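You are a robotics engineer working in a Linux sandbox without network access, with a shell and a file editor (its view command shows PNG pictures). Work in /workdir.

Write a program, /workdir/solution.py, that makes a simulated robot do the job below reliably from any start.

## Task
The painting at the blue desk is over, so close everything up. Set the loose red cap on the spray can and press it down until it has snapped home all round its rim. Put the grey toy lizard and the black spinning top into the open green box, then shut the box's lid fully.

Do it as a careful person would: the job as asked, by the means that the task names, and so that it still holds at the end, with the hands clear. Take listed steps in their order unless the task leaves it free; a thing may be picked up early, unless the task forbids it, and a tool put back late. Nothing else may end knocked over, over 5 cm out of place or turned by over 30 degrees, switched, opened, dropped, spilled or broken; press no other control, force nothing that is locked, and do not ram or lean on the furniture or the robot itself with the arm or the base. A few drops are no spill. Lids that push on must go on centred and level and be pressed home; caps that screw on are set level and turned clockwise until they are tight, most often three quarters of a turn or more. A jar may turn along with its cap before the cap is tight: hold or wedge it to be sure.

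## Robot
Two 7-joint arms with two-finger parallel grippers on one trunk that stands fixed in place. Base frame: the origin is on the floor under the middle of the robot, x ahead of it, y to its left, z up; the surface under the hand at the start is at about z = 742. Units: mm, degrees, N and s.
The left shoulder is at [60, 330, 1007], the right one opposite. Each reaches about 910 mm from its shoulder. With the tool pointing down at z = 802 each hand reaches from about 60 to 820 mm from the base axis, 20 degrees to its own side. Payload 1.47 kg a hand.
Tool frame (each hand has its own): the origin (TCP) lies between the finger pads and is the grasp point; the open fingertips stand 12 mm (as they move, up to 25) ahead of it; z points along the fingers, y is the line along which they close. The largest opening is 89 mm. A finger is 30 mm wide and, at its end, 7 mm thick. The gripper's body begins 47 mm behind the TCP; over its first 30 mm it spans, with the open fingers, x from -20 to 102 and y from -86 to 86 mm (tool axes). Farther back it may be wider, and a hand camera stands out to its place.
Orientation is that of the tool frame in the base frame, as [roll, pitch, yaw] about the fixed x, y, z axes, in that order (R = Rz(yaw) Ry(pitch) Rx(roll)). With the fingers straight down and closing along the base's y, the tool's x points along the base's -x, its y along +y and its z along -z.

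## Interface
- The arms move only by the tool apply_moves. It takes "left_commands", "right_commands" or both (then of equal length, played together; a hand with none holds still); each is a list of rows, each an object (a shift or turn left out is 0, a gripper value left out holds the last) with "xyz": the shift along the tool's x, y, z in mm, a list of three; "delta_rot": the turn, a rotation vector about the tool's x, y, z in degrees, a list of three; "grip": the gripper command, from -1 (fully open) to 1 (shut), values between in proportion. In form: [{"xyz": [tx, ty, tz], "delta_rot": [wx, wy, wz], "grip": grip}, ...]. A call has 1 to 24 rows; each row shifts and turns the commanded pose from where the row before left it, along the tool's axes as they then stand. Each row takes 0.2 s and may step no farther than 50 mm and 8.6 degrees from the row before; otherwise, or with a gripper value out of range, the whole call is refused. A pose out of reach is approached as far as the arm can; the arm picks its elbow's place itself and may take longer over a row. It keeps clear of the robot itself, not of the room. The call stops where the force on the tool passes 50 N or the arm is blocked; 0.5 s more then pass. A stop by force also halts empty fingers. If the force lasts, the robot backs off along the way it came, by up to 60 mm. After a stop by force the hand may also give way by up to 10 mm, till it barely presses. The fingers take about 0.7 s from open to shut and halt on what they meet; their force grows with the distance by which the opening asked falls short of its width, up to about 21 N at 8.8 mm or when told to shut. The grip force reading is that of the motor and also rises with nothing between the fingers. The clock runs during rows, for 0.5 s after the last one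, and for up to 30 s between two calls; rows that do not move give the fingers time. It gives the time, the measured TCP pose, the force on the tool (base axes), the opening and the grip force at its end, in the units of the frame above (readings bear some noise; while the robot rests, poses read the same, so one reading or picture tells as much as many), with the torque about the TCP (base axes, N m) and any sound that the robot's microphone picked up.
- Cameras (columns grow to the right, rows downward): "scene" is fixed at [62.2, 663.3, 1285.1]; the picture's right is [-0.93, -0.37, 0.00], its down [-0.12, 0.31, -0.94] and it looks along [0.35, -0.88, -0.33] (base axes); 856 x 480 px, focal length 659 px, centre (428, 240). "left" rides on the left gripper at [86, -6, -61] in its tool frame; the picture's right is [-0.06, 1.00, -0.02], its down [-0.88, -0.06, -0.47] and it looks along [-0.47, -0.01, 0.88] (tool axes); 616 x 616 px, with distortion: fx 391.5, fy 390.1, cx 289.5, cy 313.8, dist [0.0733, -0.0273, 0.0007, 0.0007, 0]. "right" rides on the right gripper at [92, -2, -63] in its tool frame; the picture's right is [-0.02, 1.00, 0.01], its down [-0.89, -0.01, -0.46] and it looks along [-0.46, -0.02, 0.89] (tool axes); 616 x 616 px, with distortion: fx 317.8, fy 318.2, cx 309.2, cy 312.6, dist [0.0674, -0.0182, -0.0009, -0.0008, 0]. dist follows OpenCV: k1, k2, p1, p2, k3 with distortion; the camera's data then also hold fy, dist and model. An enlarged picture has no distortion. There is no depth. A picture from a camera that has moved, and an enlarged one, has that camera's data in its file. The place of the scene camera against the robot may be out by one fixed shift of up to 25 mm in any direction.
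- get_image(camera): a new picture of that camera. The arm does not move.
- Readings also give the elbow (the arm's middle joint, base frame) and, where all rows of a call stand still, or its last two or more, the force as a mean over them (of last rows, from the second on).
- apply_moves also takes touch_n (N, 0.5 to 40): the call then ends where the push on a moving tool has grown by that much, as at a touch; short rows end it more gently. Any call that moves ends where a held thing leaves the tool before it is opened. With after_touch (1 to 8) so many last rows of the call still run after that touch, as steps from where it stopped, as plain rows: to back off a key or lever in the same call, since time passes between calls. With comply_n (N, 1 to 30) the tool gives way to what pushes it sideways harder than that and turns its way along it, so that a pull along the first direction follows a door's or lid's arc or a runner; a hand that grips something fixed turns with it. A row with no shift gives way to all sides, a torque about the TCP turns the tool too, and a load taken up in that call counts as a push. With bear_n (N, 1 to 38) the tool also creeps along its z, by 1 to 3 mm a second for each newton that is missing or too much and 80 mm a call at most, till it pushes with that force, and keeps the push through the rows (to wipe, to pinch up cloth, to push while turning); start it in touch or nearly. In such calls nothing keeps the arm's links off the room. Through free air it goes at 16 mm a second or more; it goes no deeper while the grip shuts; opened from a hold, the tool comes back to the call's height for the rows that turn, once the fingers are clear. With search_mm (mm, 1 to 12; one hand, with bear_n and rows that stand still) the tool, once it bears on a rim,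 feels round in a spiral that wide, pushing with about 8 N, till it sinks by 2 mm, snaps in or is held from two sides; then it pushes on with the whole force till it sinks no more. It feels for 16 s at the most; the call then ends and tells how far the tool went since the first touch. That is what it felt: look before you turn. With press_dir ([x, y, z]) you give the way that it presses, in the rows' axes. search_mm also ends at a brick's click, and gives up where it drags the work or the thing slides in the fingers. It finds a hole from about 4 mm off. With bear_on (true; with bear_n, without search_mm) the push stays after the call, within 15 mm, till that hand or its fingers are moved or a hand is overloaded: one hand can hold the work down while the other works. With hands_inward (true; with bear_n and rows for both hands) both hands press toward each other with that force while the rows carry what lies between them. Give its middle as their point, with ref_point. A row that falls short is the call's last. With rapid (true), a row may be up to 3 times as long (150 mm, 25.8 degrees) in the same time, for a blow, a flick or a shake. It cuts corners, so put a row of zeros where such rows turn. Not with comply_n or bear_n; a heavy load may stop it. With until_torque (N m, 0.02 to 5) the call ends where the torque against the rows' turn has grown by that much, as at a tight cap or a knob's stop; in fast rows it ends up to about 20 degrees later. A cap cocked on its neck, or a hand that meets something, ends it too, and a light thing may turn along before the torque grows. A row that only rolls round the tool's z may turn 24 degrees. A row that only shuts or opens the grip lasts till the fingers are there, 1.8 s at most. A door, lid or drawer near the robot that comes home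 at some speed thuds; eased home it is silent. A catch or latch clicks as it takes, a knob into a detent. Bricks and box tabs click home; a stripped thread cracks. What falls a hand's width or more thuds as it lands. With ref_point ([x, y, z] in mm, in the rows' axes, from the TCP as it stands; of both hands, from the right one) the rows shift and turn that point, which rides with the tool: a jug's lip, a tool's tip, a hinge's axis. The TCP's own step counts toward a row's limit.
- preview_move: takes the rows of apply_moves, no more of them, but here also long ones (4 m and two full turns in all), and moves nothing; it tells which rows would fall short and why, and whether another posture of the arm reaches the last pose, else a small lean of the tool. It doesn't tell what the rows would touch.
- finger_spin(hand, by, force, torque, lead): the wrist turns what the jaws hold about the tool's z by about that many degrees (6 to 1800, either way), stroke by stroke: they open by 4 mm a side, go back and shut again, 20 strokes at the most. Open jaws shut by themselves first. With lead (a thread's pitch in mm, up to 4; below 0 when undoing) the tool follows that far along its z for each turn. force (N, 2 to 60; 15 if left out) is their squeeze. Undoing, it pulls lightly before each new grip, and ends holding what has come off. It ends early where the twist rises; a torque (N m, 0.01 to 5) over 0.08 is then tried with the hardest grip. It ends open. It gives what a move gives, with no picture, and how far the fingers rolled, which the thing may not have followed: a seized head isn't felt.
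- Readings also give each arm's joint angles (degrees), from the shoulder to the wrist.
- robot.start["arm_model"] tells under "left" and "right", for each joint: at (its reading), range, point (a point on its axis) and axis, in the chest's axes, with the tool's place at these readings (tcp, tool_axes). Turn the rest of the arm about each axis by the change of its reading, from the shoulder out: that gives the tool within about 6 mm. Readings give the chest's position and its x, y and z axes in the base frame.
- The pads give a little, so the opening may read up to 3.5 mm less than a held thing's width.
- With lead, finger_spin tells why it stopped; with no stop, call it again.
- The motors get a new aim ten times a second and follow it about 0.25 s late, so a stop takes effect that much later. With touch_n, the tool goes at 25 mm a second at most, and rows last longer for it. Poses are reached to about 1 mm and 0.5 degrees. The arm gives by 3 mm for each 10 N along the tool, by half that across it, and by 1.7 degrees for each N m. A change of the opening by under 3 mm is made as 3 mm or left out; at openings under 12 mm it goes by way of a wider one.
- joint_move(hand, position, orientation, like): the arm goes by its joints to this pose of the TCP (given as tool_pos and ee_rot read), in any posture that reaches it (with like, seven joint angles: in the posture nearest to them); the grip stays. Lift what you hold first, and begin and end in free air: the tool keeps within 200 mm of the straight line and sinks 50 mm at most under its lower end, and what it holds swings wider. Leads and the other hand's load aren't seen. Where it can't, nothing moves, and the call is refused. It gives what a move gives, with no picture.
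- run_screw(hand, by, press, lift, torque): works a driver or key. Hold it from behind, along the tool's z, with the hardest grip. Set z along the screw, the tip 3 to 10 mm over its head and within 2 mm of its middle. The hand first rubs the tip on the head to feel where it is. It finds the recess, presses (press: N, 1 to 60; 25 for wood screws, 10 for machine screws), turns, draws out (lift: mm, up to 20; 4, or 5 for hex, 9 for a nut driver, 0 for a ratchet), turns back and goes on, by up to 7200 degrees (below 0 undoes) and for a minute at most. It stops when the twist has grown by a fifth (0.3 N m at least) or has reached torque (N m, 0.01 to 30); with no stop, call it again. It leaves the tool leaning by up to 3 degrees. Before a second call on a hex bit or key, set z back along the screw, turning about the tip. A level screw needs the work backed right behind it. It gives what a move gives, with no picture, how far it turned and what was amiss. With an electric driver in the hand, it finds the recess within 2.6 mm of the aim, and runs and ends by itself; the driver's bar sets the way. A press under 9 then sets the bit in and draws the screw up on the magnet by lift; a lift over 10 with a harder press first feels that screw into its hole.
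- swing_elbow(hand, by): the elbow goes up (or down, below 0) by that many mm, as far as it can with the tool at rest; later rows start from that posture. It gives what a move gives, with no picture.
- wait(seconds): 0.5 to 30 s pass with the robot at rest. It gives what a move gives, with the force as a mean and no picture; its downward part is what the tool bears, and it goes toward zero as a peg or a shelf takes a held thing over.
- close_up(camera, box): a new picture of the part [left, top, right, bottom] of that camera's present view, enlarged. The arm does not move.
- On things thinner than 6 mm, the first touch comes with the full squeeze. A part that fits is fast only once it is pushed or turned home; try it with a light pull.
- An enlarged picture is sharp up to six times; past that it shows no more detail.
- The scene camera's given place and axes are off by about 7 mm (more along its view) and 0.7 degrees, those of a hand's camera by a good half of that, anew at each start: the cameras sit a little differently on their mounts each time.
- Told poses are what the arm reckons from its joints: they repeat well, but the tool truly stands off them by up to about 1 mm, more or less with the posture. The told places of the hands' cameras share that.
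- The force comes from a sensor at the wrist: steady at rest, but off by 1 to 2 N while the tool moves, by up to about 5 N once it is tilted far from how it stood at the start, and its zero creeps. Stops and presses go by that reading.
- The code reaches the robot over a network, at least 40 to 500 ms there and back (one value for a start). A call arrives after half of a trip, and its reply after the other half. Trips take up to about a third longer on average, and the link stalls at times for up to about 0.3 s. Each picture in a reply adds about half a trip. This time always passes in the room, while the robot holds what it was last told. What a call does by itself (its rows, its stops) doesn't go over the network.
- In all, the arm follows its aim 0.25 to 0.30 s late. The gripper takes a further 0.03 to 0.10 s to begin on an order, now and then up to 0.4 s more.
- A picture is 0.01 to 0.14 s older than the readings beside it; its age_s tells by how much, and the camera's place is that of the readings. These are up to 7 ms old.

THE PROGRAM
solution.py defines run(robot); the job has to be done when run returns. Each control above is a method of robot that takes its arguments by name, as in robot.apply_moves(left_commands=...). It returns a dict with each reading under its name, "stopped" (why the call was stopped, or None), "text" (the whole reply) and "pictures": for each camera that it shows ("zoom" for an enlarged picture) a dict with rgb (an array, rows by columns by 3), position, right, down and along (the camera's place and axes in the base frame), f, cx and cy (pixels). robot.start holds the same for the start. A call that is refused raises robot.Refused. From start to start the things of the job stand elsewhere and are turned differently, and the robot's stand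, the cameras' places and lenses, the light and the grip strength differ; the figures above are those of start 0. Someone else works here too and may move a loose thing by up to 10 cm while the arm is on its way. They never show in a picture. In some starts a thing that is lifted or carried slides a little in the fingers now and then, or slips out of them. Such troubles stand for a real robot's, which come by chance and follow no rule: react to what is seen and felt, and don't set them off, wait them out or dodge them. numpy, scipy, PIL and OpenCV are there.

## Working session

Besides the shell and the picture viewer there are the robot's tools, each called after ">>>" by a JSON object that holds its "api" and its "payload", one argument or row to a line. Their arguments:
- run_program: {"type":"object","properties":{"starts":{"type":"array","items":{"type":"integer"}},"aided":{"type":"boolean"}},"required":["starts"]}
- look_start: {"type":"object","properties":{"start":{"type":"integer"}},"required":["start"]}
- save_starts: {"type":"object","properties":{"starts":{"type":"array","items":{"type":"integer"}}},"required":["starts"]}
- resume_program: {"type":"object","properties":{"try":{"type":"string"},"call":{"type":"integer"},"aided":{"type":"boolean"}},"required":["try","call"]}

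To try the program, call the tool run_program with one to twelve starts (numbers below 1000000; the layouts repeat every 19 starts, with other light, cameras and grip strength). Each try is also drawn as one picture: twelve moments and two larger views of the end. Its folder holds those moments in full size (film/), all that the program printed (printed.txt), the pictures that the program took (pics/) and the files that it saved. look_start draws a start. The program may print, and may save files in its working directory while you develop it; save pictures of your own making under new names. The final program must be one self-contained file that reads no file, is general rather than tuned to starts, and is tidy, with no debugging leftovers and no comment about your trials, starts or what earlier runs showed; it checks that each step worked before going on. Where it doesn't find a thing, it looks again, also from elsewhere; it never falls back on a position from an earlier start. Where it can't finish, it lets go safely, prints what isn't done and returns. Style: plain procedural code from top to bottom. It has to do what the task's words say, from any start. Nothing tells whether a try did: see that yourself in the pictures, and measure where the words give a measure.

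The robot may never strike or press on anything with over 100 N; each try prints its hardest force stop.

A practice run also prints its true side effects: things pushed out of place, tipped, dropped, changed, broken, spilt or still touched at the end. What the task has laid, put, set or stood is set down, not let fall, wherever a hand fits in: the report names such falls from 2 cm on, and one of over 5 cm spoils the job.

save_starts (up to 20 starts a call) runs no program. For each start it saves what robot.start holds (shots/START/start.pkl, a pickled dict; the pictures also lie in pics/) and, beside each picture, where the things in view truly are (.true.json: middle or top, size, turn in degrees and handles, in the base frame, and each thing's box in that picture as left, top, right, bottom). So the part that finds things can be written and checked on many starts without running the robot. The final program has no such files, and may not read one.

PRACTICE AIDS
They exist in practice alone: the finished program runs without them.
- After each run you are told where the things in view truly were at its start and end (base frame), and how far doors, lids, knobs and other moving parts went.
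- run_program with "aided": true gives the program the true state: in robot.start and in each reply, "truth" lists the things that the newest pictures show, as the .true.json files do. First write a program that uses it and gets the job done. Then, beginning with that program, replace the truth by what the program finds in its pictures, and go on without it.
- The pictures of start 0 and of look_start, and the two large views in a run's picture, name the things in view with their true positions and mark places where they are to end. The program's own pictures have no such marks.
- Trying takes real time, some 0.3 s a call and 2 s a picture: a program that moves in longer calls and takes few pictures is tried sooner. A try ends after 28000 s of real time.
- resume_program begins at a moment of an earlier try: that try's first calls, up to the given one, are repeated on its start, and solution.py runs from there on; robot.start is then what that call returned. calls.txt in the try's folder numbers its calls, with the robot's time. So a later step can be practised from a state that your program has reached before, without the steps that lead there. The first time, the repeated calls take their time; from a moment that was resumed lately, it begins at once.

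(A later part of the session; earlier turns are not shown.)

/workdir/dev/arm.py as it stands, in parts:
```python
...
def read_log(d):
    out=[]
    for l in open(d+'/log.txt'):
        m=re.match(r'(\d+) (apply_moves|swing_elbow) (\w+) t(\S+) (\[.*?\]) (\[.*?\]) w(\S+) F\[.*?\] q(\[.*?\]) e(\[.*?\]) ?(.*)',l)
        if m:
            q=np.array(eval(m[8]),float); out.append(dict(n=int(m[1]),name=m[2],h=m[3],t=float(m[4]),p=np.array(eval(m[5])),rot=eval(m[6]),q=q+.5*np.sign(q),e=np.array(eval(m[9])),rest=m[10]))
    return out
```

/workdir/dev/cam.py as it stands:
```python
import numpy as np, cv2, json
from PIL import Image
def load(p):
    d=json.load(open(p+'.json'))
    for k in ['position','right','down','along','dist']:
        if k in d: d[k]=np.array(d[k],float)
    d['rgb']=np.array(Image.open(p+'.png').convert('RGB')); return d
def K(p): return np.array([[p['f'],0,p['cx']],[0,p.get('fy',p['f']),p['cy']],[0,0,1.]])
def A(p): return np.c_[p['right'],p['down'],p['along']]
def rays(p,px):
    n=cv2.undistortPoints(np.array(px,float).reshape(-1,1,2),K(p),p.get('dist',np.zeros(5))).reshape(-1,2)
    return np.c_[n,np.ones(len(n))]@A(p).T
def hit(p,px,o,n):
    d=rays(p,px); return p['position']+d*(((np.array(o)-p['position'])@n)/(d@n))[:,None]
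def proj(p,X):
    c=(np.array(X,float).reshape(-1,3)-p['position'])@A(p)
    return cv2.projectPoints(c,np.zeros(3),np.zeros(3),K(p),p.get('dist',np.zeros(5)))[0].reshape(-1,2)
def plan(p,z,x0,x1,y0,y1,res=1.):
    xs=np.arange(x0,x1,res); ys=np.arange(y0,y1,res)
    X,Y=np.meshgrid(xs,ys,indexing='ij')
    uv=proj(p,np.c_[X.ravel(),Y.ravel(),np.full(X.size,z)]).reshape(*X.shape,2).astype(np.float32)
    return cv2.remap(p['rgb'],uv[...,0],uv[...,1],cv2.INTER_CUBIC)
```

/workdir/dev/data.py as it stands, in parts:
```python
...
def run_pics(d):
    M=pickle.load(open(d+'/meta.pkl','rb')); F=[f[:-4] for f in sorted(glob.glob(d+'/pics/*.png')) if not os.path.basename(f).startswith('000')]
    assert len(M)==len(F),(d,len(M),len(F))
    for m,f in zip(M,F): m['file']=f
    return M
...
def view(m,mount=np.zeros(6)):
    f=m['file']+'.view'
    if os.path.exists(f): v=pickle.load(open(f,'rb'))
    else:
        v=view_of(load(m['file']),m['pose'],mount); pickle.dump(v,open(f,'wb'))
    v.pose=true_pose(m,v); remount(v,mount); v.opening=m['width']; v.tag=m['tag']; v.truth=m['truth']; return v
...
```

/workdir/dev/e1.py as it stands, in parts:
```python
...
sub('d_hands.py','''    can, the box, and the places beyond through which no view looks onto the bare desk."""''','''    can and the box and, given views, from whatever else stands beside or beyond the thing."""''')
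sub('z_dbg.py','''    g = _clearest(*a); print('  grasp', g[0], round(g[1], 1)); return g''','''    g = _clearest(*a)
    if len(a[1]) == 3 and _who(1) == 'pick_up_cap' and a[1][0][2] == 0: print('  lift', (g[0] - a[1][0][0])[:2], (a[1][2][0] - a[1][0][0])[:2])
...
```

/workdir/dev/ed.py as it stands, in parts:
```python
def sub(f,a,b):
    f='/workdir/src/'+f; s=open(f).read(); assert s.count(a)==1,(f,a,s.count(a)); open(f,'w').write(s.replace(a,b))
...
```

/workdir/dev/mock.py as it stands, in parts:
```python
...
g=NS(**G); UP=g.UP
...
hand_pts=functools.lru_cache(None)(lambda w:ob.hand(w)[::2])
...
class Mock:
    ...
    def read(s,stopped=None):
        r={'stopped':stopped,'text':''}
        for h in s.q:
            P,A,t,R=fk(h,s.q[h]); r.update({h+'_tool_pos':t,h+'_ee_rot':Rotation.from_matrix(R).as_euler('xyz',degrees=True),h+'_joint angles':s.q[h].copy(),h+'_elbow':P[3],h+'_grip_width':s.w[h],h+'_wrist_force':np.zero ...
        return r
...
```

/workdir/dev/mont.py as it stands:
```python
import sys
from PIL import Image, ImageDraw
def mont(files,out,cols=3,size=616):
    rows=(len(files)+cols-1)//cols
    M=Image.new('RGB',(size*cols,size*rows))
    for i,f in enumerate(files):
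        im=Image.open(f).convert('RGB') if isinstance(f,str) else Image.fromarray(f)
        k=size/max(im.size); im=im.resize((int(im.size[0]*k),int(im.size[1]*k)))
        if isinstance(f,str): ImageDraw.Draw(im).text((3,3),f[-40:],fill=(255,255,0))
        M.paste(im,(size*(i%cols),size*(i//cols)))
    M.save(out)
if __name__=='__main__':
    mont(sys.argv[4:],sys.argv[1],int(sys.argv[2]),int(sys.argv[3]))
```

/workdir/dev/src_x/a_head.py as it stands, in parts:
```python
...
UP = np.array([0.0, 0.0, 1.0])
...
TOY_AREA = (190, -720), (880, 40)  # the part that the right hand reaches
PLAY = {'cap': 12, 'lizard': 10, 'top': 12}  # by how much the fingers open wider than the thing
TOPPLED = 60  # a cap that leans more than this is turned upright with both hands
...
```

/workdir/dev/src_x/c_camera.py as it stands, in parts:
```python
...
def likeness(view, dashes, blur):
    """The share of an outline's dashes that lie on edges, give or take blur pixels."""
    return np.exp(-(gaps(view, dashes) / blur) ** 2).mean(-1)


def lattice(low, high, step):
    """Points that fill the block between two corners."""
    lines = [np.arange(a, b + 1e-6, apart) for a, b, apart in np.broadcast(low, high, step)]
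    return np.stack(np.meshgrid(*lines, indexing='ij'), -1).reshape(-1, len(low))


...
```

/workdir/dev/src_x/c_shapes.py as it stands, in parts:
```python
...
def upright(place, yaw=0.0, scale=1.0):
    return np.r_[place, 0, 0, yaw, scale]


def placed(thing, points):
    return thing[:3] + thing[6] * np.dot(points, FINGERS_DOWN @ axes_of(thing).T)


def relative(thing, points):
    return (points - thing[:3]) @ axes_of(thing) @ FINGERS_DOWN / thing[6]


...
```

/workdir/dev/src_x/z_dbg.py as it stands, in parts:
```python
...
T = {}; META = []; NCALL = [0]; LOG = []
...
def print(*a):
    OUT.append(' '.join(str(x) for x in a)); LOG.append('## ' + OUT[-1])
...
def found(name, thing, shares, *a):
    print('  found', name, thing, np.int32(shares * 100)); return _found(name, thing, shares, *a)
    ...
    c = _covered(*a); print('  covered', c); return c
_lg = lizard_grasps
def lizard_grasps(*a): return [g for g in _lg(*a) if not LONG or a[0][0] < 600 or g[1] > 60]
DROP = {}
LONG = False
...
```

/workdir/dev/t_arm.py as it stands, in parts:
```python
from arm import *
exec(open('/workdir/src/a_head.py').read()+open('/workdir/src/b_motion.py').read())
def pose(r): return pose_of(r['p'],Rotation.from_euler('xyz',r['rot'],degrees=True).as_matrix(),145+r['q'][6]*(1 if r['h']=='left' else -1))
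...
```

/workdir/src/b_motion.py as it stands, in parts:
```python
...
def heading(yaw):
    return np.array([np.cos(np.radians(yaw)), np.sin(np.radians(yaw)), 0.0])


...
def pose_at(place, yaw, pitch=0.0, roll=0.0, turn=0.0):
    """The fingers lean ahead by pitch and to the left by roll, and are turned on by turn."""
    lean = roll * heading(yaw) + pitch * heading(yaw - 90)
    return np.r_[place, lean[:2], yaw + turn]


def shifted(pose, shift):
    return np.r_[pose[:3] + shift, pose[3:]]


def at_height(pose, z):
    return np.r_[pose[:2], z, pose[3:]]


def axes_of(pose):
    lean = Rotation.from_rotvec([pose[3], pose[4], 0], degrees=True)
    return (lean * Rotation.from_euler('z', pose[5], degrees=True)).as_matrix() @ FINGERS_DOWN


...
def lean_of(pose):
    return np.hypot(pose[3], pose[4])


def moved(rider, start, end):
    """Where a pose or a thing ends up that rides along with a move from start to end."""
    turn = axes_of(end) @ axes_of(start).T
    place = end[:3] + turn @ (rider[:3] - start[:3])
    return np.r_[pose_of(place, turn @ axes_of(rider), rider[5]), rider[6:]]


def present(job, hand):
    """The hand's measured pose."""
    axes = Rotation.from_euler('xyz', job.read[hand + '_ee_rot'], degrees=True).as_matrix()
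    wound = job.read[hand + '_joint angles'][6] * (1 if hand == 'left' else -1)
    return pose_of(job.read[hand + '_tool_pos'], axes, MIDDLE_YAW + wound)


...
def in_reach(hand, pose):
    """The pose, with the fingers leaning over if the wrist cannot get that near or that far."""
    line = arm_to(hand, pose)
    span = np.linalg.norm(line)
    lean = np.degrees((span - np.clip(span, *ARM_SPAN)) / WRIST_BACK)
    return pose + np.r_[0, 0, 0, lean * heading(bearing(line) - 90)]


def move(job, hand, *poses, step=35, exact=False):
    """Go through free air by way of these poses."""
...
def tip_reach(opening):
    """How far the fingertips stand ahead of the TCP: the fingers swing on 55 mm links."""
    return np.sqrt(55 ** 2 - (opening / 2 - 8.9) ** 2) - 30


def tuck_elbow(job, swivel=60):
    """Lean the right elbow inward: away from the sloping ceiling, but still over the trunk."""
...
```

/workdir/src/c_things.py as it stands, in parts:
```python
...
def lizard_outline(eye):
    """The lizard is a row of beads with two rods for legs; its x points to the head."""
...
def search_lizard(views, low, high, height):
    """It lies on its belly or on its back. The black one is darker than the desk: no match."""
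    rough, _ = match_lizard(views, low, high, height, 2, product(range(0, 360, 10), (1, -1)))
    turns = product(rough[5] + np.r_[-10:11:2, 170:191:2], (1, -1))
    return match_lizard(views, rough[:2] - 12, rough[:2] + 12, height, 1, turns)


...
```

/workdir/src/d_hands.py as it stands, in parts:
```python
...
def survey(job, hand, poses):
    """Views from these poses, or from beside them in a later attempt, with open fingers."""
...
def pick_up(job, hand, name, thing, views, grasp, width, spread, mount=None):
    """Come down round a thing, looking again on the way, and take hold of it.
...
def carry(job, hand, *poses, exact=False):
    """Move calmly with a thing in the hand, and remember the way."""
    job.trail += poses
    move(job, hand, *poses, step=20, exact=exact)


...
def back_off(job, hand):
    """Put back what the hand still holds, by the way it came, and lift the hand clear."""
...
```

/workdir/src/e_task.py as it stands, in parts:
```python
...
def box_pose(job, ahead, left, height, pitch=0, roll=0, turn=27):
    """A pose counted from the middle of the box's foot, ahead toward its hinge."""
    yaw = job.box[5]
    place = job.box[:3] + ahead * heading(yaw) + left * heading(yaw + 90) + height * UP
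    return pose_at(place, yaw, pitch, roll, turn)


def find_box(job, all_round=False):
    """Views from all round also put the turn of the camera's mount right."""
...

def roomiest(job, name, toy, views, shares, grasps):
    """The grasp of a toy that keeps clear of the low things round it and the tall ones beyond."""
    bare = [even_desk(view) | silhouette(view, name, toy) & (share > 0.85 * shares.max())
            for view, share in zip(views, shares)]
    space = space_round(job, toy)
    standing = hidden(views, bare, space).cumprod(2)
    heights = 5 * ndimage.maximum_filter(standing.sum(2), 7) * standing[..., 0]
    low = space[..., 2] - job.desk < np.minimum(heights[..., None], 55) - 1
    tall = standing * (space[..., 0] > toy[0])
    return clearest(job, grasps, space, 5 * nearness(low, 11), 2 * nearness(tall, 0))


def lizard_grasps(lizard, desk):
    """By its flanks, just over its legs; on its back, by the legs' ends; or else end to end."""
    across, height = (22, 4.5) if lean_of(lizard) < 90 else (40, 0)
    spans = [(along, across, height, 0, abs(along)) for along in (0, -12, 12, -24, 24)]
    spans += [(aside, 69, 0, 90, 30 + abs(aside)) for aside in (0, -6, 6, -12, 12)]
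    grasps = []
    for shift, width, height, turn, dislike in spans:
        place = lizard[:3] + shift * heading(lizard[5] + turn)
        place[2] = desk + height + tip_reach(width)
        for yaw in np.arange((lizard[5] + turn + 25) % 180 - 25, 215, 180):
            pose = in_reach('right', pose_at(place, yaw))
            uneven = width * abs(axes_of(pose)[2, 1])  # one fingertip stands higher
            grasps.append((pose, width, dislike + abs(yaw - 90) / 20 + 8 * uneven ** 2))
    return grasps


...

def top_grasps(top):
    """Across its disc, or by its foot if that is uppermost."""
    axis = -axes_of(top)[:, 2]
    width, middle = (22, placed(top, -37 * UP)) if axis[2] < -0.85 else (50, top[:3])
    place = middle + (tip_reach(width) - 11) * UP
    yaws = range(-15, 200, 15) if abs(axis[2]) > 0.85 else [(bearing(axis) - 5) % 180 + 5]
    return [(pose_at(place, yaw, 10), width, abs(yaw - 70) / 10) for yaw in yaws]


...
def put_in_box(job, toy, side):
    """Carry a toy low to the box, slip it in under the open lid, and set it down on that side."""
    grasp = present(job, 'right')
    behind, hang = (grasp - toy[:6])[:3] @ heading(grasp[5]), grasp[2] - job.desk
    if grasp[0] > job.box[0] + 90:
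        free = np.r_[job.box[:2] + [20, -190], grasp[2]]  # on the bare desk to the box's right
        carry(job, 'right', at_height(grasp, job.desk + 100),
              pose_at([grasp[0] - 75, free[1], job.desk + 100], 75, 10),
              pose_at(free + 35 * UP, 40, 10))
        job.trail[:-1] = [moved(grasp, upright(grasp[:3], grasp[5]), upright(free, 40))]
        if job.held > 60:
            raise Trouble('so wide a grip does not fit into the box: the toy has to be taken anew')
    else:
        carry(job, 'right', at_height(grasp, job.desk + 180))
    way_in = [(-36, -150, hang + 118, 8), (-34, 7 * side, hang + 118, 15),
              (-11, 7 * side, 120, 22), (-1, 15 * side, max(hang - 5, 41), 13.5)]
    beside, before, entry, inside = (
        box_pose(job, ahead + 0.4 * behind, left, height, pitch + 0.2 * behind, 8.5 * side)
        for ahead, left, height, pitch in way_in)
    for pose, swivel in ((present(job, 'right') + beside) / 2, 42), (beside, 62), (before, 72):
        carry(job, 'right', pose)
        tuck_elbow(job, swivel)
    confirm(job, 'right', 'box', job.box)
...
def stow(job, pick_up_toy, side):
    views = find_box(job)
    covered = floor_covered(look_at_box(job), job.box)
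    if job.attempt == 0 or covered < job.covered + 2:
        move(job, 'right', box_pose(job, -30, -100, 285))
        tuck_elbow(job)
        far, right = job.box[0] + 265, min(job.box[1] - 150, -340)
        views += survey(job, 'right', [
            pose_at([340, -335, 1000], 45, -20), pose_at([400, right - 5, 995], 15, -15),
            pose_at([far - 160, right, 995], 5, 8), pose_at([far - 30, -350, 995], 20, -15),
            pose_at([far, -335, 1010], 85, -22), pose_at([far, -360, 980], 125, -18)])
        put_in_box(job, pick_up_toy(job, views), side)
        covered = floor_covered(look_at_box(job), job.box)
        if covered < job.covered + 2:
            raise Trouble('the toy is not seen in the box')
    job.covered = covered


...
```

```bash
cd /workdir/dev && python - <<'E'
from data import *
A=run_pics('/workdir/runs/048_start75'); B=run_pics('/workdir/runs/046_start75'); C=run_pics('/workdir/runs/047_start73')
L=[]
for M in (A,B,C):
    i=[k for k,m in enumerate(M) if m['tag']=='put_in_box:box'][0]; L+=[M[i-1]['file']+'.png',M[i]['file']+'.png']
from PIL import Image
mont([np.array(Image.open(f).convert('RGB').crop((170,330,450,610))) for f in L[::2]+L[1::2]],'m.png',3,450)
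E
```

```text
(no output)
```

View /workdir/dev/m.png

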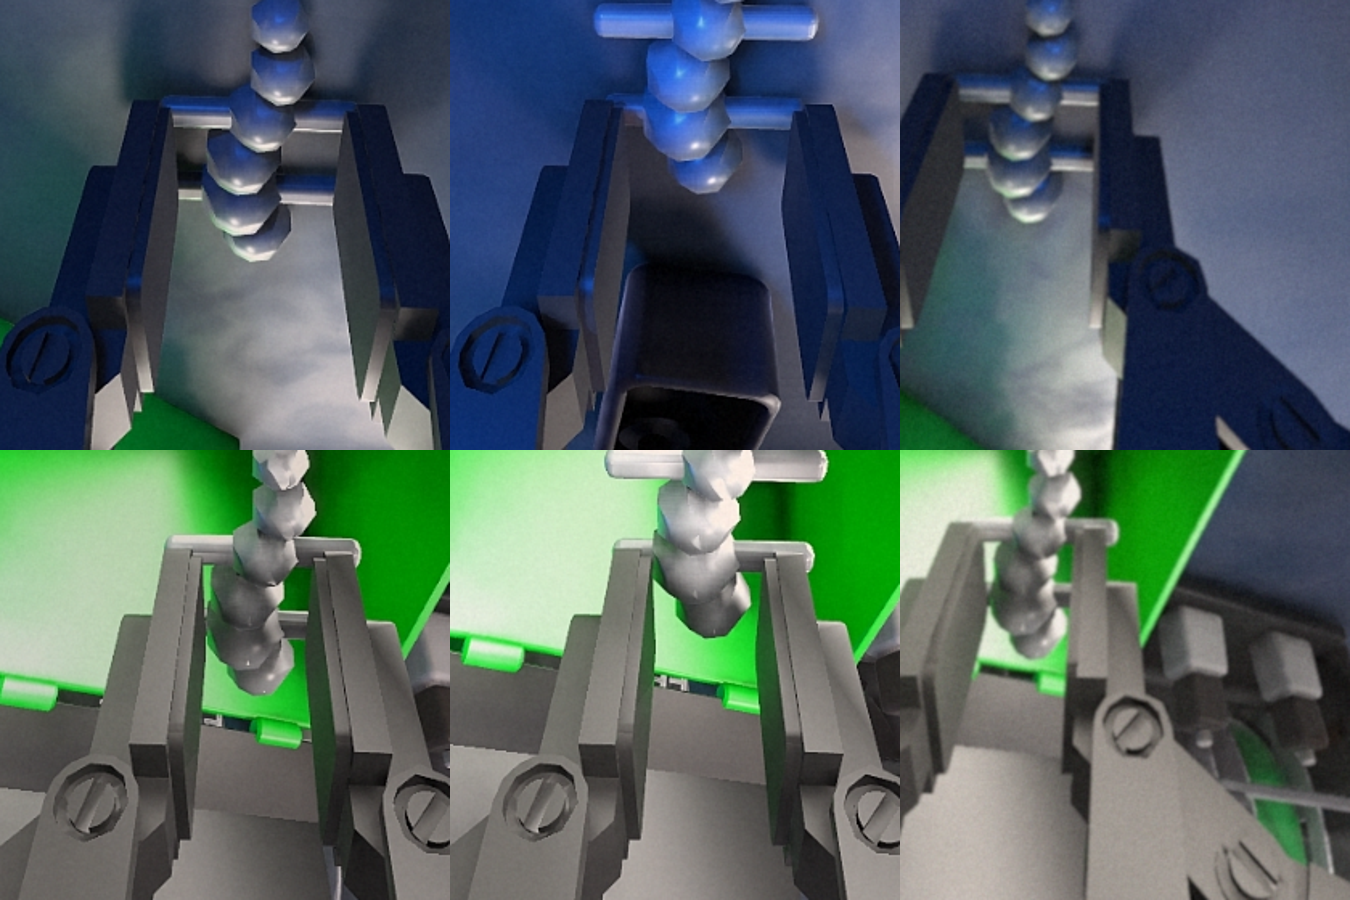

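```bash
cd /workdir/dev && cat > t_slide.py <<'E'
import glob,re,sys,numpy as np
from arm import read_log
from scipy.spatial.transform import Rotation as R
name=sys.argv[1]
for d in sorted(glob.glob('/workdir/runs/0[2-9]*')):
    if int(d.split('/')[-1][:3])<int(sys.argv[2]): continue
    try: L=read_log(d)
    except Exception: continue
    o=[];w0=None
    for l,raw in zip(L,[x for x in open(d+'/log.txt') if re.match(r'\d+ (apply_moves|swing_elbow) ',x)]):
        m=re.search(r'\| '+name+r': (-?\d+) (-?\d+) (-?\d+)',l['rest'])
        if not m or (l['h']=='left')!=(name=='lid'): continue
        p=R.from_euler('xyz',l['rot'],degrees=True).inv().apply(np.array(m.groups(),float)-l['p']); w=float(re.search(r' w(\S+)',raw)[1])
        if w0 is None or abs(w-w0)>2: o.append('| w%d x%d:'%(w,p[0])); w0=w
        o.append('%.0f'%p[2])
    if o: print(d[-11:],' '.join(o)[:200])
E
python t_slide.py grey 29; python - <<'E'
import json,glob
for f in sorted(glob.glob('/workdir/shots/*/pics/*right.true.json'))[:40]:
    for t in json.load(open(f)):
        if 'lizard' in t['name']: print(t['size'],t.get('foot_top_z'),end='; ')
E
```

```text
029_start42 | w88 x-267: 382 | w68 x7: 16 16 16 16 | w76 x7: 16 | w22 x0: 24 25 26 25 25 | w29 x3: 34
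029_start43 | w88 x-203: 205 | w68 x-5: 14 14 14 14 | w76 x-4: 15 | w32 x0: 24 | w22 x0: 24 25 25 25 24 25 | w28 x3: 33
030_start40 | w88 x-183: 362 | w32 x0: 24 | w21 x0: 25 24 25 24 25 25 | w28 x3: 33 | w0 x-46: 107 104
030_start41 | w88 x-294: 208 | w22 x0: 24 25 25 25 24 | w28 x2: 36
030_start45 | w88 x-253: 363 | w22 x0: 25 25 25 25 25 | w29 x3: 34
030_start46 | w88 x-272: 206 | w22 x0: 25 26 25 25 25 25 | w28 x3: 34 | w0 x-45: 109
030_start47 | w88 x-272: 205 | w31 x2: 25 | w21 x3: 25 24 25 24 25 | w29 x5: 34 | w0 x-47: 114
030_start48 | w88 x-287: 198 | w32 x1: 26 | w22 x0: 27 | w9 x26: 92 | w39 x1: 20 19 19 | w27 x26: 55 | w0 x-32: 113
030_start49 | w88 x-198: 206 | w32 x0: 24 | w22 x0: 25 25 25 24 25 | w28 x4: 33 | w31 x-13: 52
030_start50 | w88 x-308: 205 | w22 x1: 26 25 25 24 25 | w29 x3: 32 | w0 x-45: 106
031_start51 | w88 x-238: 212 | w21 x23: 25 25 25 25 24 | w29 x29: 36 | w49 x0: 45 | w0 x-34: 109
031_start52 | w88 x-408: 204 | w32 x22: 25 | w22 x22: 25 25 24 25 25 | w28 x28: 35
031_start53 | w88 x-196: 195 | w32 x52: 19 | w22 x-23: 25 25 25 25 25 | w28 x-19: 37 | w0 x-58: 108
031_start54 | w88 x-320: 198 | w32 x43: 68 | w68 x13: 13 13 14 14 14 | w32 x1: 24 | w22 x1: 24 24 25 25 24 | w29 x3: 33 | w49 x-11: 43
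031_start55 | w88 x-243: 199 | w68 x0: 13 14 15 14 | w22 x0: 24 25 25 25 24 24 | w28 x4: 34 | w0 x-47: 113 108
031_start56 | w88 x-207: 194 | w32 x26: 26 | w22 x26: 27 27 | w11 x40: 134 | w49 x-8: 69 | w56 x-12: 69
033_start61 | w88 x-242: 364 | w22 x25: 24 25 25 25 25 25 24 | w29 x29: 36 | w49 x6: 47
033_start62 | w88 x-202: 206 | w32 x25: 24 | w22 x25: 24 25 25 24 24 24 | w28 x30: 35 122
033_start63 | w88 x-212: 198 | w31 x24: 24 | w22 x24: 24 27 26 26 26 26 | w29 x30: 38 | w0 x-31: 111 106
034_start52 | w88 x-411: 203 | w32 x22: 24 | w22 x22: 25 25 25 25 25 24 | w28 x25: 38 | w49 x-3: 42
034_start58 | w88 x-213: 205 | w22 x11: 24 24 26 25 25 25 25 | w29 x16: 34 | w23 x0: 58 | w31 x-3: 57 | w0 x-39: 105
034_start61 | w88 x-242: 364 | w32 x26: 24 | w22 x26: 24 26 27 27 | w10 x53: 128 | w49 x25: 58 | w56 x24: 57 164
034_start62 | w88 x-244: 312 | w32 x26: 24 | w22 x26: 25 24 25 25 25 24 | w29 x30: 35 | w49 x0: 42
034_start63 | w88 x-237: 303
045_start70 | w88 x-269: 321 | w32 x22: 25 | w21 x23: 26 28 28 28 28 | w9 x16: 135 275 | w0 x-48: 112 110
045_start71 | w88 x-434: 307 | w67 x-10: 14 14 15 14 | w76 x-11: 15 | w22 x2: 25 25 25 25 25 24 25 25 25 | w29 x5: 34 | w49 x-10: 42 | w0 x-45: 110 104
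045_start73 | w88 x-319: 196 | w32 x74: 20
045_start74 | w88 x-266: 307 | w68 x0: 14 14 14 | w31 x1: 24 | w22 x1: 24 24 24 25 25 25 25 25 25 | w28 x5: 34 | w0 x-47: 112
045_start75 | w88 x-203: 196 | w31 x83: 69 | w22 x24: 27 27 27 27 26 27 29 30 29 | w29 x28: 43 | w0 x-37: 113 108
045_start79 | w88 x-317: 315 | w22 x12: 24 25 25 25 24 25 28 27 27 | w29 x18: 39
046_start73 | w88 x-319: 196 | w22 x13: 25 24 25 25 25 25 25 | w29 x17: 34 | w49 x-5: 42
046_start75 | w88 x-202: 197 | w22 x23: 25 25 25 25 26 26 26 | w9 x26: 58 | w0 x-42: 111
047_start73 | w32 x50: 297 | w68 x-2: 14 | w57 x-10: 70 | w22 x0: 25 27 27 27 27 27 27 28 27 | w29 x5: 35
048_start75 | w31 x187: 297 | w68 x-6: 14 14 14 15 | w75 x-6: 15 | w32 x1: 25 | w22 x0: 25 28 28 28 28 29 | w14 x30: 136Traceback (most recent call last):
  File "<stdin>", line 4, in <module>
TypeError: string indices must be integers, not 'str'
```

```bash
cd /workdir/dev && sed -n 1,40p opt_box2.py | cut -c1-220; echo ------; cat opt_box5.py | cut -c1-220
```

```text
from opt_box import *
from scipy import ndimage as ni
occ=np.ones((330,260,330),bool); O=np.array([200,130,0])
for k in(.97,1.05):
    a,b=50.5*k,75*k
    P=[B[k>1].data[B[k>1].data[:,2]<=119*k]]
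    for v in np.arange(-b,b,1.):
        P+= [seg((a-5,v,120*k),(a+1,v,146*k),1),seg((a+1,v,146*k),(a-27,v,235*k),1)]
    P=np.round(np.vstack(P)+O).astype(int); occ[tuple(P.T)]=False
D=ni.distance_transform_edt(occ).astype(np.float32)
def cl(X): return ni.map_coordinates(D,(X+O).T,order=1,mode='nearest').min()
def place(x,Ob):
    R=Rm(*x[2:5]); o=Ob@R.T; return np.array([x[0],x[1],3.5-o[:,2].min()]),R
def final(x,H,Ob):
    p,R=place(x,Ob); X=H@R.T+p
    return min(cl(np.vstack([X-R[:,2]*d for d in (0,3,6,9,12,16,20,24,29,35,42,50,65,80,120)])),cl(Ob@R.T+p))
def path(W,A):
    m=99
    for a,b in zip(W,W[1:]):
        for t in np.linspace(0,1,16):
            w=a+t*(b-a); m=min(m,cl(A@Rm(*w[3:]).T+w[:3]))
    return m
np.set_printoptions(precision=1,suppress=True)
if __name__=='__main__':
  for s in (4,14):
    t=tip(40); liz=np.vstack([seg((s-34,0,t+1),(s+34,0,t+1)),seg((s-14,-20,t+1),(s-14,20,t+1)),seg((s+7,-20,t+1),(s+7,20,t+1))]); H=hand(46)
    for pm,rm in((10,0),(10,8),(14,8)):
        r=differential_evolution(lambda x:-final(x,H,liz)-.02*x[1],[(-15,25),(-5,28),(0,45),(4,pm),(-.01,rm)],seed=1,maxiter=25,popsize=10,polish=False)
        p,R=place(r.x,liz); w0=np.r_[p,r.x[2:]]; A=np.vstack([hand(40),liz])
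        def ways(y):
            w1=np.r_[y[0],y[1],120,w0[3],y[2],w0[5]]; w2=w1+[-20,0,40,0,0,0]; return [w0,w1,w2]
        q=differential_evolution(lambda y:-path(ways(y),A)+.02*y[2],[(-25,25),(-15,20),(5,35)],seed=1,maxiter=10,popsize=8,polish=False)
        print('s',s,'final',w0,round(final(r.x,H,liz),1),'entry',q.x,round(path(ways(q.x),A),1))
  t=tip(50)-11; an=np.linspace(0,6.28,30); top=np.vstack([np.c_[25*np.cos(an),25*np.sin(an),t+7+0*an],np.c_[11*np.cos(an),11*np.sin(an),t+45+0*an]]); H=hand(57)
  for v in(-15,-20,-25,-30,25,30):
    r=differential_evolution(lambda x:-final(x,H,top),[(-25,20),(v-.1,v),(0,60),(0,10),(-9,9)],seed=1,maxiter=25,popsize=10,polish=False)
    print('top',r.x,place(r.x,top)[0][2].round(),round(-r.fun,1))
------
from opt_box4 import *
HH.update({w:hand(w) for w in (69,76)})
L=liz(0,69)[:,[1,0,2]]
for v,r in ((15,8.5),(10,6),(7,4),(4,2),(0,0)):
    print(v,r,ev([-1,v,13.5,r,-11,v/2,22],[(69,L,41,0),(69,L,35,0),(22,liz(0,22),41,0),(22,liz(12,22),41,12),(22,liz(-12,22),41,-12),(22,liz(24,22),41,24),(22,liz(-24,22),41,-24)]))
for v,r in ((20,8.5),(25,8.5),(25,11),(30,12)):
    print(v,r,ev([-1,v,13.5,r,-11,v/2,22],[(22,liz(0,22),41,0),(22,liz(0,22),35,0),(22,liz(12,22),41,12),(22,liz(-12,22),41,-12),(22,liz(24,22),41,24),(22,liz(-24,22),41,-24)]))
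r=differential_evolution(lambda x:-(ev(x,[(69,L,38,0)])).min(),[(-12,8),(0,20),(4,20),(-5,12),(-25,0),(-10,20),(14,26)],seed=1,maxiter=15,popsize=6,polish=False); print(r.x,-r.fun)
```

```bash
cd /workdir/dev && export OMP_NUM_THREADS=1 && cat > t_deep.py <<'E'
import sys; sys.argv=sys.argv[:1]
from mock import *
def lizpts():
    body=g.lattice([-34,-11,-4.5],[34,11,5.5],[4,5.5,5]); legs=np.array([(x,y,-2) for x in g.LEGS for y in (-20,-16,16,20)]); return np.r_[body,legs]
def ev(along,flip,height,k=(.4,.2),way=None):
    job=NS(box=g.upright([0,0,0]),desk=0); liz=g.upright([0,0,4.5]); grasp=g.pose_at([along,0,height+g.tip_reach(22)],180*flip)
    toy=(g.placed(liz,lizpts())-grasp[:3])@g.axes_of(grasp); behind=(grasp-liz[:6])[:3]@g.heading(grasp[5]); hang=grasp[2]; side=1
    way_in=way(hang) if way else [(-36,-150,hang+118,8),(-34,7*side,hang+118,15),(-11,7*side,120,22),(-1,15*side,max(hang-5,41),13.5)]
    P=[g.box_pose(job,a+k[0]*behind,l,h,p+k[1]*behind,8.5*side) for a,l,h,p in way_in]; out=[]
    cl=lambda X:ob.ni.map_coordinates(ob.D,(X+ob.O).T,order=1,cval=40).min()
    for a,b in zip(P,P[1:]):
        m=np.array([99.,99])
        for p in np.linspace(a,b,40):
            R=g.axes_of(p); T=p[:3]+toy@R.T
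            m=np.minimum(m,[cl(p[:3]+hand_pts(22)@R.T),cl(T)])
            if T[:,2].min()<3.5: break
        out+=list(m)
    return np.r_[out,cl(p[:3]+hand_pts(29)@R.T),p[2]-hang,T[:,2].mean()-8,T[:,2].min()-3.5]
if __name__=='__main__':
  print('hand/toy x3, open hand, tcp-hang, fall, lowest')
  for al,fl,h in ((0,0,4.5),(24,0,4.5),(-24,0,4.5),(34,0,0),(34,1,0),(-26,0,0),(-26,1,0)):
    for k in ((.4,.2),(.5,.2),(.5,.1),(.6,.2)): print(al,fl,h,k,ev(al,fl,h,k))
E
python t_deep.py
```

```text
hand/toy x3, open hand, tcp-hang, fall, lowest
0 0 4.5 (0.4, 0.2) [18.4 11.7 13.1 14.   8.4  9.   8.4 11.5  9.4 -0.4]
0 0 4.5 (0.5, 0.2) [18.4 11.7 13.1 14.   8.4  9.   8.4 11.5  9.4 -0.4]
0 0 4.5 (0.5, 0.1) [18.4 11.7 13.1 14.   8.4  9.   8.4 11.5  9.4 -0.4]
0 0 4.5 (0.6, 0.2) [18.4 11.7 13.1 14.   8.4  9.   8.4 11.5  9.4 -0.4]
24 0 4.5 (0.4, 0.2) [14.4 13.2 12.3  4.4 11.6  6.6 10.1 21.7 11.6 -1. ]
24 0 4.5 (0.5, 0.2) [13.2 11.9  9.9  6.2  9.2  9.   7.7 21.7 11.6 -1. ]
24 0 4.5 (0.5, 0.1) [12.5 11.7  5.5  5.7  5.3  7.3  5.5 19.6 10.2 -1. ]
24 0 4.5 (0.6, 0.2) [12.1 10.8  7.5  7.9  6.8 11.4  5.4 21.7 11.6 -1. ]
-24 0 4.5 (0.4, 0.2) [22.6  7.  14.3  3.6  7.9  0.1  7.  11.5 13.9  6. ]
-24 0 4.5 (0.5, 0.2) [24.   8.3 16.6  6.   5.9  2.   4.9 11.5 13.9  6. ]
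-24 0 4.5 (0.5, 0.1) [24.3  9.8 20.8  4.7  4.1  1.2  3.2 11.5 14.9  6.1]
-24 0 4.5 (0.6, 0.2) [25.1  9.6 19.   8.4  4.2  4.2  2.9 11.5 13.9  6. ]
34 0 0 (0.4, 0.2) [ 9.1 13.5 12.   0.5  7.3  2.5  5.8 28.2 13.4 -0.4]
34 0 0 (0.5, 0.2) [ 7.5 11.6  8.6  1.4  3.9  5.7  2.5 28.2 13.4 -0.4]
34 0 0 (0.5, 0.1) [ 6.5 11.8  2.4  1.4  2.3  3.3  3.  24.1 10.8 -0.9]
34 0 0 (0.6, 0.2) [ 5.7  9.7  5.2  3.7  0.6  9.   1.3 28.2 13.4 -0.4]
34 1 0 (0.4, 0.2) [20.5  4.1 15.   0.2  6.2  0.   4.4 16.  19.1 12.1]
34 1 0 (0.5, 0.2) [22.4  5.9 18.2  2.6  3.   0.1  1.3 16.  19.1 12.1]
34 1 0 (0.5, 0.1) [22.9  8.5 18.4  3.3  1.1  0.1  0.2 16.  21.  12.6]
34 1 0 (0.6, 0.2) [24.2  7.8 16.7  6.   0.8  2.7  1.1 16.  19.1 12.1]
-26 0 0 (0.4, 0.2) [19.2  6.7 14.4  2.7  7.5  0.   6.5 16.  18.5 10.8]
-26 0 0 (0.5, 0.2) [20.4  8.1 16.9  5.2  5.4  1.8  4.4 16.  18.5 10.8]
-26 0 0 (0.5, 0.1) [21.   9.9 21.2  5.1  3.5  1.2  2.5 16.  19.7 10.9]
-26 0 0 (0.6, 0.2) [21.9  9.4 19.1  7.8  3.5  4.4  1.9 16.  18.5 10.8]
-26 1 0 (0.4, 0.2) [10.4 13.7 12.3  3.6 10.3  4.3  8.8 22.1 11.  -1.5]
-26 1 0 (0.5, 0.2) [ 8.9 12.3  9.7  5.4  7.7  6.9  6.2 22.1 11.  -1.5]
-26 1 0 (0.5, 0.1) [ 8.4 12.2  4.9  5.3  4.7  5.2  4.8 20.1  9.7 -1.2]
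-26 1 0 (0.6, 0.2) [ 7.7 11.   7.1  7.2  5.1  9.5  3.6 22.1 11.  -1.5]
```

```bash
cd /workdir/dev && python t_slide.py "spinning top" 29 | sed 's/| w88[^|]*//' | cut -c1-110; python t_slide.py grey 20 | sed 's/| w88[^|]*//' | cut -c1-150 | head -24
```

```text
029_start42 | w49 x4: 30 | w38 x-30: 75 219 | w49 x5: 28 29 28 29 28 | w56 x7: 30 145
029_start43 | w49 x5: 29 28 29 28 | w56 x5: 30 143
030_start40 | w49 x5: 29 28 31 32 31 | w57 x6: 32 147
030_start41 | w49 x6: 28 29 29 28 28 | w56 x5: 30 148 | w0 x-26: 92
030_start45 | w49 x5: 29 29 28 29 29 | w56 x6: 30 145
030_start46 | w49 x5: 29 29 29 29 | w56 x5: 30 144 | w0 x-23: 92
030_start47 | w49 x7: 28 29 29 28 | w57 x8: 29 148
030_start48 | w9 x-45: 83 | w49 x7: 30 29 30 29 30 | w57 x6: 30 148 | w0 x-24: 98 96
030_start49 | w49 x5: 27 | w38 x-20: 75 | w49 x6: 28 | w38 x-89: 85 258 | w23 x4: 33 33 33 33 33 32 | w31 x6: 
030_start50 | w49 x5: 28 28 28 29 | w56 x5: 29 144 | w0 x-22: 86
031_start51 | w49 x5: 28 28 28 28 28 | w56 x7: 33 146 | w0 x-24: 91
031_start52 | w49 x3: 29 28 28 27 27 | w56 x3: 29 145
031_start53 | w49 x4: 28 27 28 28 | w57 x4: 29 146 | w0 x-26: 92
031_start54 | w49 x7: 29 30 30 30 | w56 x7: 31 145 | w0 x-25: 91
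031_start55 | w49 x6: 29 30 29 29 29 | w56 x6: 30 147 | w0 x-26: 96 94
031_start56 | w49 x7: 31 36 37 37 37 | w56 x29: 51
033_start61 | w49 x5: 29 30 30 29 30 | w57 x6: 31 155
033_start62 | w49 x5: 28 28 28 29 29 | w57 x6: 33 | w49 x6: 28 28 28 | w38 x44: 153 269 | w23 x7: 32 32 32 32 
033_start63 | w49 x3: 26 | w41 x-11: 68 | w38 x-7: 73 | w49 x-14: 21 21 20 20 21 20 | w56 x-16: 27 | w0 x-42: 
034_start52 | w49 x3: 29 29 29 29 29 28 | w56 x4: 29 152
034_start58 | w49 x3: 30 | w38 x-106: 90 217 | w23 x7: 31 31 32 31 31 31 31 | w31 x11: 40 | w0 x-22: 82
034_start61 | w49 x4: 30 30 30 30 30 30 | w56 x2: 31 159 | w0 x-43: 94
034_start62 | w49 x4: 28 28 28 29 29 | w56 x4: 31 153
034_start63 
045_start70 | w49 x5: 29 34 34 34 33 33 33 | w55 x7: 34 153 | w0 x-23: 93 89
045_start71 | w49 x7: 28 28 28 28 27 28 28 27 | w57 x7: 29 151 | w0 x-24: 87
045_start73 
045_start74 | w49 x6: 29 29 29 29 30 29 29 | w56 x6: 30 153 | w0 x-28: 90
045_start75 | w49 x7: 32 33 32 31 32 32 33 | w56 x6: 33 155 | w0 x-24: 95
045_start79 | w49 x4: 29 27 34 34 34 34 34 | w57 x4: 36 152
046_start73 | w49 x7: 29 29 29 30 30 30 29 | w56 x8: 30 154
046_start75 | w49 x6: 30 30 30 35 35 35 36 | w56 x7: 36 158
047_start73 | w32 x-129: 276
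048_start75 | w31 x-14: 276
020_start20 
020_start22 
021_start20 
021_start22 
022_start23 
022_start24 
022_start27 
022_start31 | w89 x-309: 203
023_start24 
023_start25 
023_start26 
023_start27 
023_start28 
023_start29 
024_start26 
024_start27 
024_start28 
024_start30 
024_start32 
024_start33 
025_start31 | w89 x-309: 203 | w40 x14: 19 | w28 x54: 92 | w40 x-6: 19 19 19 | w28 x63: 122 | w40 x-14: 19 19 19 19 | w46 x-11: 36
025_start33 | w28 x14: 25 | w47 x14: 25 | w25 x100: 20 | w50 x18: 53
025_start36 | w40 x15: 18 | w28 x5: 66 | w40 x15: 18 | w28 x23: 62 76 | w40 x14: 18 19 | w28 x42: 126 | w40 x-4: 18 19 19 19 | w29 x6: 48
025_start38 | w48 x65: 63 | w28 x-5: 25 | w48 x-5: 23 | w50 x20: 56 44 | w27 x33: 57 58 57 | w22 x36: 20
```

```bash
cd /workdir/dev && export OMP_NUM_THREADS=1 && cat > t_sl2.py <<'E'
from data import *
def slide_of(view,lizard,grasp):
    lizard=moved(lizard,grasp,view.pose)
    slides=lattice([0,-3,-3],[0,3,8],0.25)
    dashes=placed(lizard,lizard_outline(relative(lizard,view.place)))
    s=likeness(view,dashes+(slides@axes_of(view.pose).T)[:,None,None],2)
    return slides[s.argmax()][1:],s.max()
for d in sorted(glob.glob('/workdir/runs/04[5-9]*')+glob.glob('/workdir/runs/03[0-4]*')+glob.glob('/workdir/runs/029*')):
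    try: M=run_pics(d)
    except Exception: continue
    for i,m in enumerate(M):
        if m['tag']=='put_in_box:box' and M[i-1]['tag'].endswith(':lizard'):
            g=M[i-1]; v=view(m,m['mount']); v0=view(g,g['mount'])
            tz=lambda m:((np.array(m['truth']['grey']['centre'])-m['pose'][:3])@axes_of(m['pose']))[2]
            a,b=slide_of(v,g['thing'],g['pose']),slide_of(v0,g['thing'],g['pose'])
            print(d[-11:],int(m['width']),'true %.1f (%.1f)'%(tz(m)-tz(g),tz(m)),'seen',a[0],int(a[1]*100),'before',b[0],int(b[1]*100),'model z %.1f'%(((g['thing']-np.r_[g['pose'],0])[:3]@axes_of(g['pose']))[2]+a[0][1]))
E
python t_sl2.py
```

```text
029_start42 22 true 0.8 (24.8) seen [-2.5  1. ] 45 before [ 0.2 -0.2] 63 model z 26.2
029_start43 22 true 1.2 (25.3) seen [1.  0.5] 53 before [0.2 4.8] 58 model z 26.0
030_start40 21 true 0.3 (24.4) seen [1.  0.8] 48 before [-0.8 -0.2] 52 model z 26.5
030_start41 22 true 0.4 (24.5) seen [1.5 1.8] 46 before [-0.5  0.5] 59 model z 26.3
030_start45 22 true 0.5 (24.8) seen [1.2 1.8] 54 before [-0.5  0.5] 57 model z 26.3
030_start46 22 true 0.1 (24.5) seen [2.8 1.5] 50 before [-0.8 -1. ] 66 model z 27.9
030_start47 21 true -0.3 (24.5) seen [1.  3.2] 45 before [-1.  0.] 59 model z 29.7
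030_start48 39 true 0.4 (18.8) seen [-0.5  2.5] 56 before [0. 1.] 54 model z 19.1
030_start49 22 true 0.4 (24.7) seen [ 0.8 -0.2] 50 before [-0.8 -0.2] 62 model z 26.2
030_start50 22 true -0.1 (24.9) seen [2.8 0.5] 50 before [-0.2 -0.5] 56 model z 26.9
031_start51 21 true 0.3 (24.8) seen [ 3.  -0.2] 54 before [ 0.5 -2.5] 54 model z 26.7
031_start52 22 true -0.4 (24.3) seen [ 2.5 -0.5] 55 before [-1.5 -2. ] 61 model z 25.8
031_start53 22 true 0.7 (24.9) seen [0.5 0.5] 55 before [-0.8 -0.2] 51 model z 26.3
031_start54 22 true 1.0 (24.8) seen [-1.2  2. ] 46 before [0.  1.5] 53 model z 27.1
031_start55 22 true 0.6 (24.6) seen [0.2 1.2] 59 before [-0.5  4.2] 56 model z 26.7
033_start61 22 true 0.7 (24.5) seen [2.5 3.2] 51 before [-0.2  0.2] 55 model z 28.5
033_start62 22 true 0.3 (24.3) seen [1.8 2.2] 50 before [-0.2 -0.2] 62 model z 28.9
033_start63 22 true 2.4 (26.4) seen [3.  6.2] 34 before [-0.8 -1.5] 55 model z 32.8
034_start52 22 true 0.1 (25.1) seen [1. 1.] 58 before [-0.8  0. ] 60 model z 26.2
034_start58 22 true 1.0 (24.5) seen [0.5 0.2] 55 before [-0.5  0.2] 55 model z 25.5
034_start62 22 true 0.7 (24.8) seen [-0.2  4. ] 50 before [-0.5  0.5] 59 model z 30.0
045_start71 22 true 0.2 (25.1) seen [0.8 0.8] 52 before [-1.   4.2] 48 model z 27.0
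045_start74 22 true 1.2 (25.3) seen [0.5 3.2] 46 before [0. 1.] 51 model z 29.4
045_start75 22 true 2.6 (29.4) seen [1.5 2.8] 54 before [-0.2  0. ] 63 model z 30.2
045_start79 22 true 4.0 (27.8) seen [2.8 5.5] 45 before [0.5 0. ] 61 model z 31.0
046_start73 22 true 0.9 (25.2) seen [0.5 1.8] 45 before [0. 0.] 57 model z 27.3
046_start75 22 true 1.4 (25.9) seen [2.  2.8] 49 before [-0.2 -0.2] 62 model z 29.0
047_start73 22 true 3.2 (27.4) seen [0.  6.5] 47 before [0. 0.] 54 model z 31.6
048_start75 22 true 4.2 (28.9) seen [1.  5.8] 52 before [0.8 4. ] 54 model z 31.1
```

```bash
cd /workdir/dev && cp -r ../src src_046 && python - <<'E'
from ed import *
s=open('/workdir/src/e_task.py').read()
a=s.index('def lizard_grasps'); b=s.index('def top_grasps')
s=s[:a]+'''def bring_forward(job, yaw):
    """Carry a toy low, to just over the bare desk: from here on, that is where it is put back."""
    grasp = present(job, 'right')
    bare = np.r_[job.box[:2] + BARE_DESK, grasp[2]]
    height = job.desk + (100 if grasp[0] > job.box[0] + 90 else 180)
    carry(job, 'right', at_height(grasp, height),
          pose_at([max(grasp[0] - 75, bare[0]), bare[1], height], 75, 10),
          pose_at(bare + 35 * UP, yaw, 10))
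    job.trail[:-1] = [moved(grasp, upright(grasp[:3], grasp[5]), upright(bare, yaw))]


def is_on_bare_desk(job, toy):
    return np.linalg.norm(toy[:2] - job.box[:2] - BARE_DESK) < 50


def lizard_grasps(job, lizard):
    """By its flanks, just over its legs; on its back, by the legs' ends; or else end to end.
    Where there is room, the fingers lean so that their corners reach down past the legs."""
    on_belly = lean_of(lizard) < 90
    across, height = (22, 4.5) if on_belly else (40, 0)
    spans = [(along, across, height, 0, 0, abs(along)) for along in (0, -12, 12, -24, 24)]
    if not is_on_bare_desk(job, lizard):
        spans += [(aside, 69, 0, 90, 0, 30 + abs(aside)) for aside in (0, -6, 6, -12, 12)]
    elif on_belly:
        spans += [(-6.5, across, 5, 0, 20, -60)]
    grasps = []
    for shift, width, height, turn, pitch, dislike in spans:
        tips = np.r_[lizard[:2], job.desk + height] + shift * heading(lizard[5] + turn)
        for yaw in np.arange((lizard[5] + turn + 25) % 180 - 25, 215, 180):
            pose = pose_at(tips, yaw, pitch)
            pose = in_reach('right', shifted(pose, -tip_reach(width) * axes_of(pose)[:, 2]))
            uneven = width * abs(axes_of(pose)[2, 1])  # one fingertip stands higher
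            grasps.append((pose, width, dislike + abs(yaw - 90) / 20 + 8 * uneven ** 2))
    return grasps


def grasp_lizard(job, views):
    lizard, shares = search_lizard(views, *TOY_AREA, job.desk + 4)
    grasps = lizard_grasps(job, found('lizard', lizard, shares, 0.62))
    grasp, width = roomiest(job, 'lizard', lizard, views, shares, grasps)
    return pick_up(job, 'right', 'lizard', lizard, views, grasp, width, [3, 3, 4, 8, 8, 3, 0.01])


def pick_up_lizard(job, views):
    """Among other things it allows only a slight grip, so it is first laid on the bare desk."""
    lizard = grasp_lizard(job, views)
    if is_on_bare_desk(job, lizard):
        return lizard
    bring_forward(job, 30 if job.held > 60 else 105)
    back_off(job, 'right')
    return pick_up_lizard(job, find_box(job) + survey_toys(job))


'''+s[b:]
a=s.index("        free = np.r_[job.box[:2] + [20"); b=s.index("    else:\n        carry(job, 'right', at_height(grasp, job.desk + 180))")
s=s[:a]+"        bring_forward(job, 40)\n"+s[b:]
a=s.index("        move(job, 'right', box_pose(job, -30, -100, 285))"); b=s.index("        put_in_box(job, pick_up_toy(job, views), side)")
s=s[:a]+s[b:].replace("pick_up_toy(job, views)","pick_up_toy(job, views + survey_toys(job))")
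s=s.replace('''def roomiest(''','''def survey_toys(job):
    move(job, 'right', box_pose(job, -30, -100, 285))
    tuck_elbow(job)
    far, right = job.box[0] + 265, min(job.box[1] - 150, -340)
    return survey(job, 'right', [
        pose_at([340, -335, 1000], 45, -20), pose_at([400, right - 5, 995], 15, -15),
        pose_at([far - 160, right, 995], 5, 8), pose_at([far - 30, -350, 995], 20, -15),
        pose_at([far, -335, 1010], 85, -22), pose_at([far, -360, 980], 125, -18)])


def roomiest(''')
open('/workdir/src/e_task.py','w').write(s)
sub('a_head.py',"PLAY = {","BARE_DESK = 20, -190  # from the box: the clear part of the desk to its right\nPLAY = {")
sub('z_dbg.py',"""_lg = lizard_grasps
def lizard_grasps(*a): return [g for g in _lg(*a) if not LONG or a[0][0] < 600 or g[1] > 60]
""","")
E
export OMP_NUM_THREADS=1; H=r python mock.py 0 200 2>&1 | grep -v "cap_the_can\|get_ready" | cut -c1-220
```

```text
r | back_off:172<pick_up_lizard:251<stow:302 | ceil 22 (#3, 1/197)
r | back_off:175 | q1 7 (#116, 5/98) | q7 0 (#149, 1/98) | ceil -1 (#73, 20/98)
r | bring_forward:207<pick_up_lizard:250<stow:302 | q1 0 (#1, 4/200) | box 0 (#25, 4/200) | ceil 25 (#3, 1/200)
r | look_at_box:175<stow:303 | q7 5 (#123, 2/200)
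r | pick_up:125<grasp_lizard:242<pick_up_lizard:247<stow:302 | q1 0 (#116, 15/200) | q7 1 (#149, 1/200) | ceil -13 (#73, 144/200)
r | pick_up:125<pick_up_top:268<stow:302 | ceil 25 (#151, 3/200)
r | pick_up:127<grasp_lizard:242<pick_up_lizard:247<stow:302 | q1 0 (#1, 15/200) | q7 1 (#149, 1/200) | box 1 (#25, 1/200) | ceil -3 (#73, 106/200)
r | pick_up:127<pick_up_top:268<stow:302 | trunk -23 (#185, 3/200)
r | pick_up:136<grasp_lizard:242<pick_up_lizard:247<stow:302 | q1 0 (#1, 4/200) | box 0 (#25, 1/200)
r | pick_up:136<pick_up_top:268<stow:302 | trunk -20 (#185, 2/200)
r | pick_up:139<grasp_lizard:242<pick_up_lizard:247<stow:302 | q1 0 (#1, 4/200) | box 0 (#3, 5/200)
r | pick_up:139<pick_up_top:268<stow:302 | trunk -20 (#185, 2/200) | box 0 (#71, 1/200)
r | put_in_box:279<stow:302 | trunk -17 (#185, 2/200) | box 2 (#71, 1/200)
r | put_in_box:286<stow:302 | q7 4 (#83, 1/200) | trunk -15 (#161, 10/200)
r | put_in_box:290<stow:302 | q7 4 (#123, 2/200) | trunk 17 (#156, 2/200) | box 1 (#113, 24/200)
r | put_in_box:295<stow:302 | q7 3 (#123, 2/200) | trunk 18 (#156, 2/200)
r | travel:53<find_box:169<pick_up_lizard:252<stow:302 | -swivel -122 (#1, 1/197)
r | travel:53<find_box:169<stow:299 | q7 5 (#149, 1/200) | ceil 9 (#73, 11/200) | -swivel -117 (#173, 16/200)
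r | travel:53<pick_up:122<grasp_lizard:242<pick_up_lizard:247<st | ceil -14 (#73, 153/200)
r | travel:53<pick_up:122<pick_up_top:268<stow:302 | ceil 22 (#14, 4/200)
r | travel:53<survey_toys:184<pick_up_lizard:252<stow:302 | ceil 21 (#33, 10/197)
r | travel:53<survey_toys:184<stow:302 | ceil 21 (#33, 10/200)
r | tuck_elbow:180<pick_up:124<grasp_lizard:242<pick_up_lizard:2 | q7 1 (#149, 1/200) | ceil -9 (#73, 143/200)
r | tuck_elbow:180<pick_up:124<pick_up_top:268<stow:302 | ceil 28 (#151, 1/29)
r | tuck_elbow:180<put_in_box:287<stow:302 | q7 4 (#123, 1/200)
200 Done: the can is capped, both toys are in the box, and its lid is shut [0, 1, 2, 3, 4, 5]
50 stow: shoved [0, 1, 2, 13, 14, 20]
61 stow: what was held has slipped from the fingers [2, 3, 11, 12, 18, 19]
rows 838.2
```

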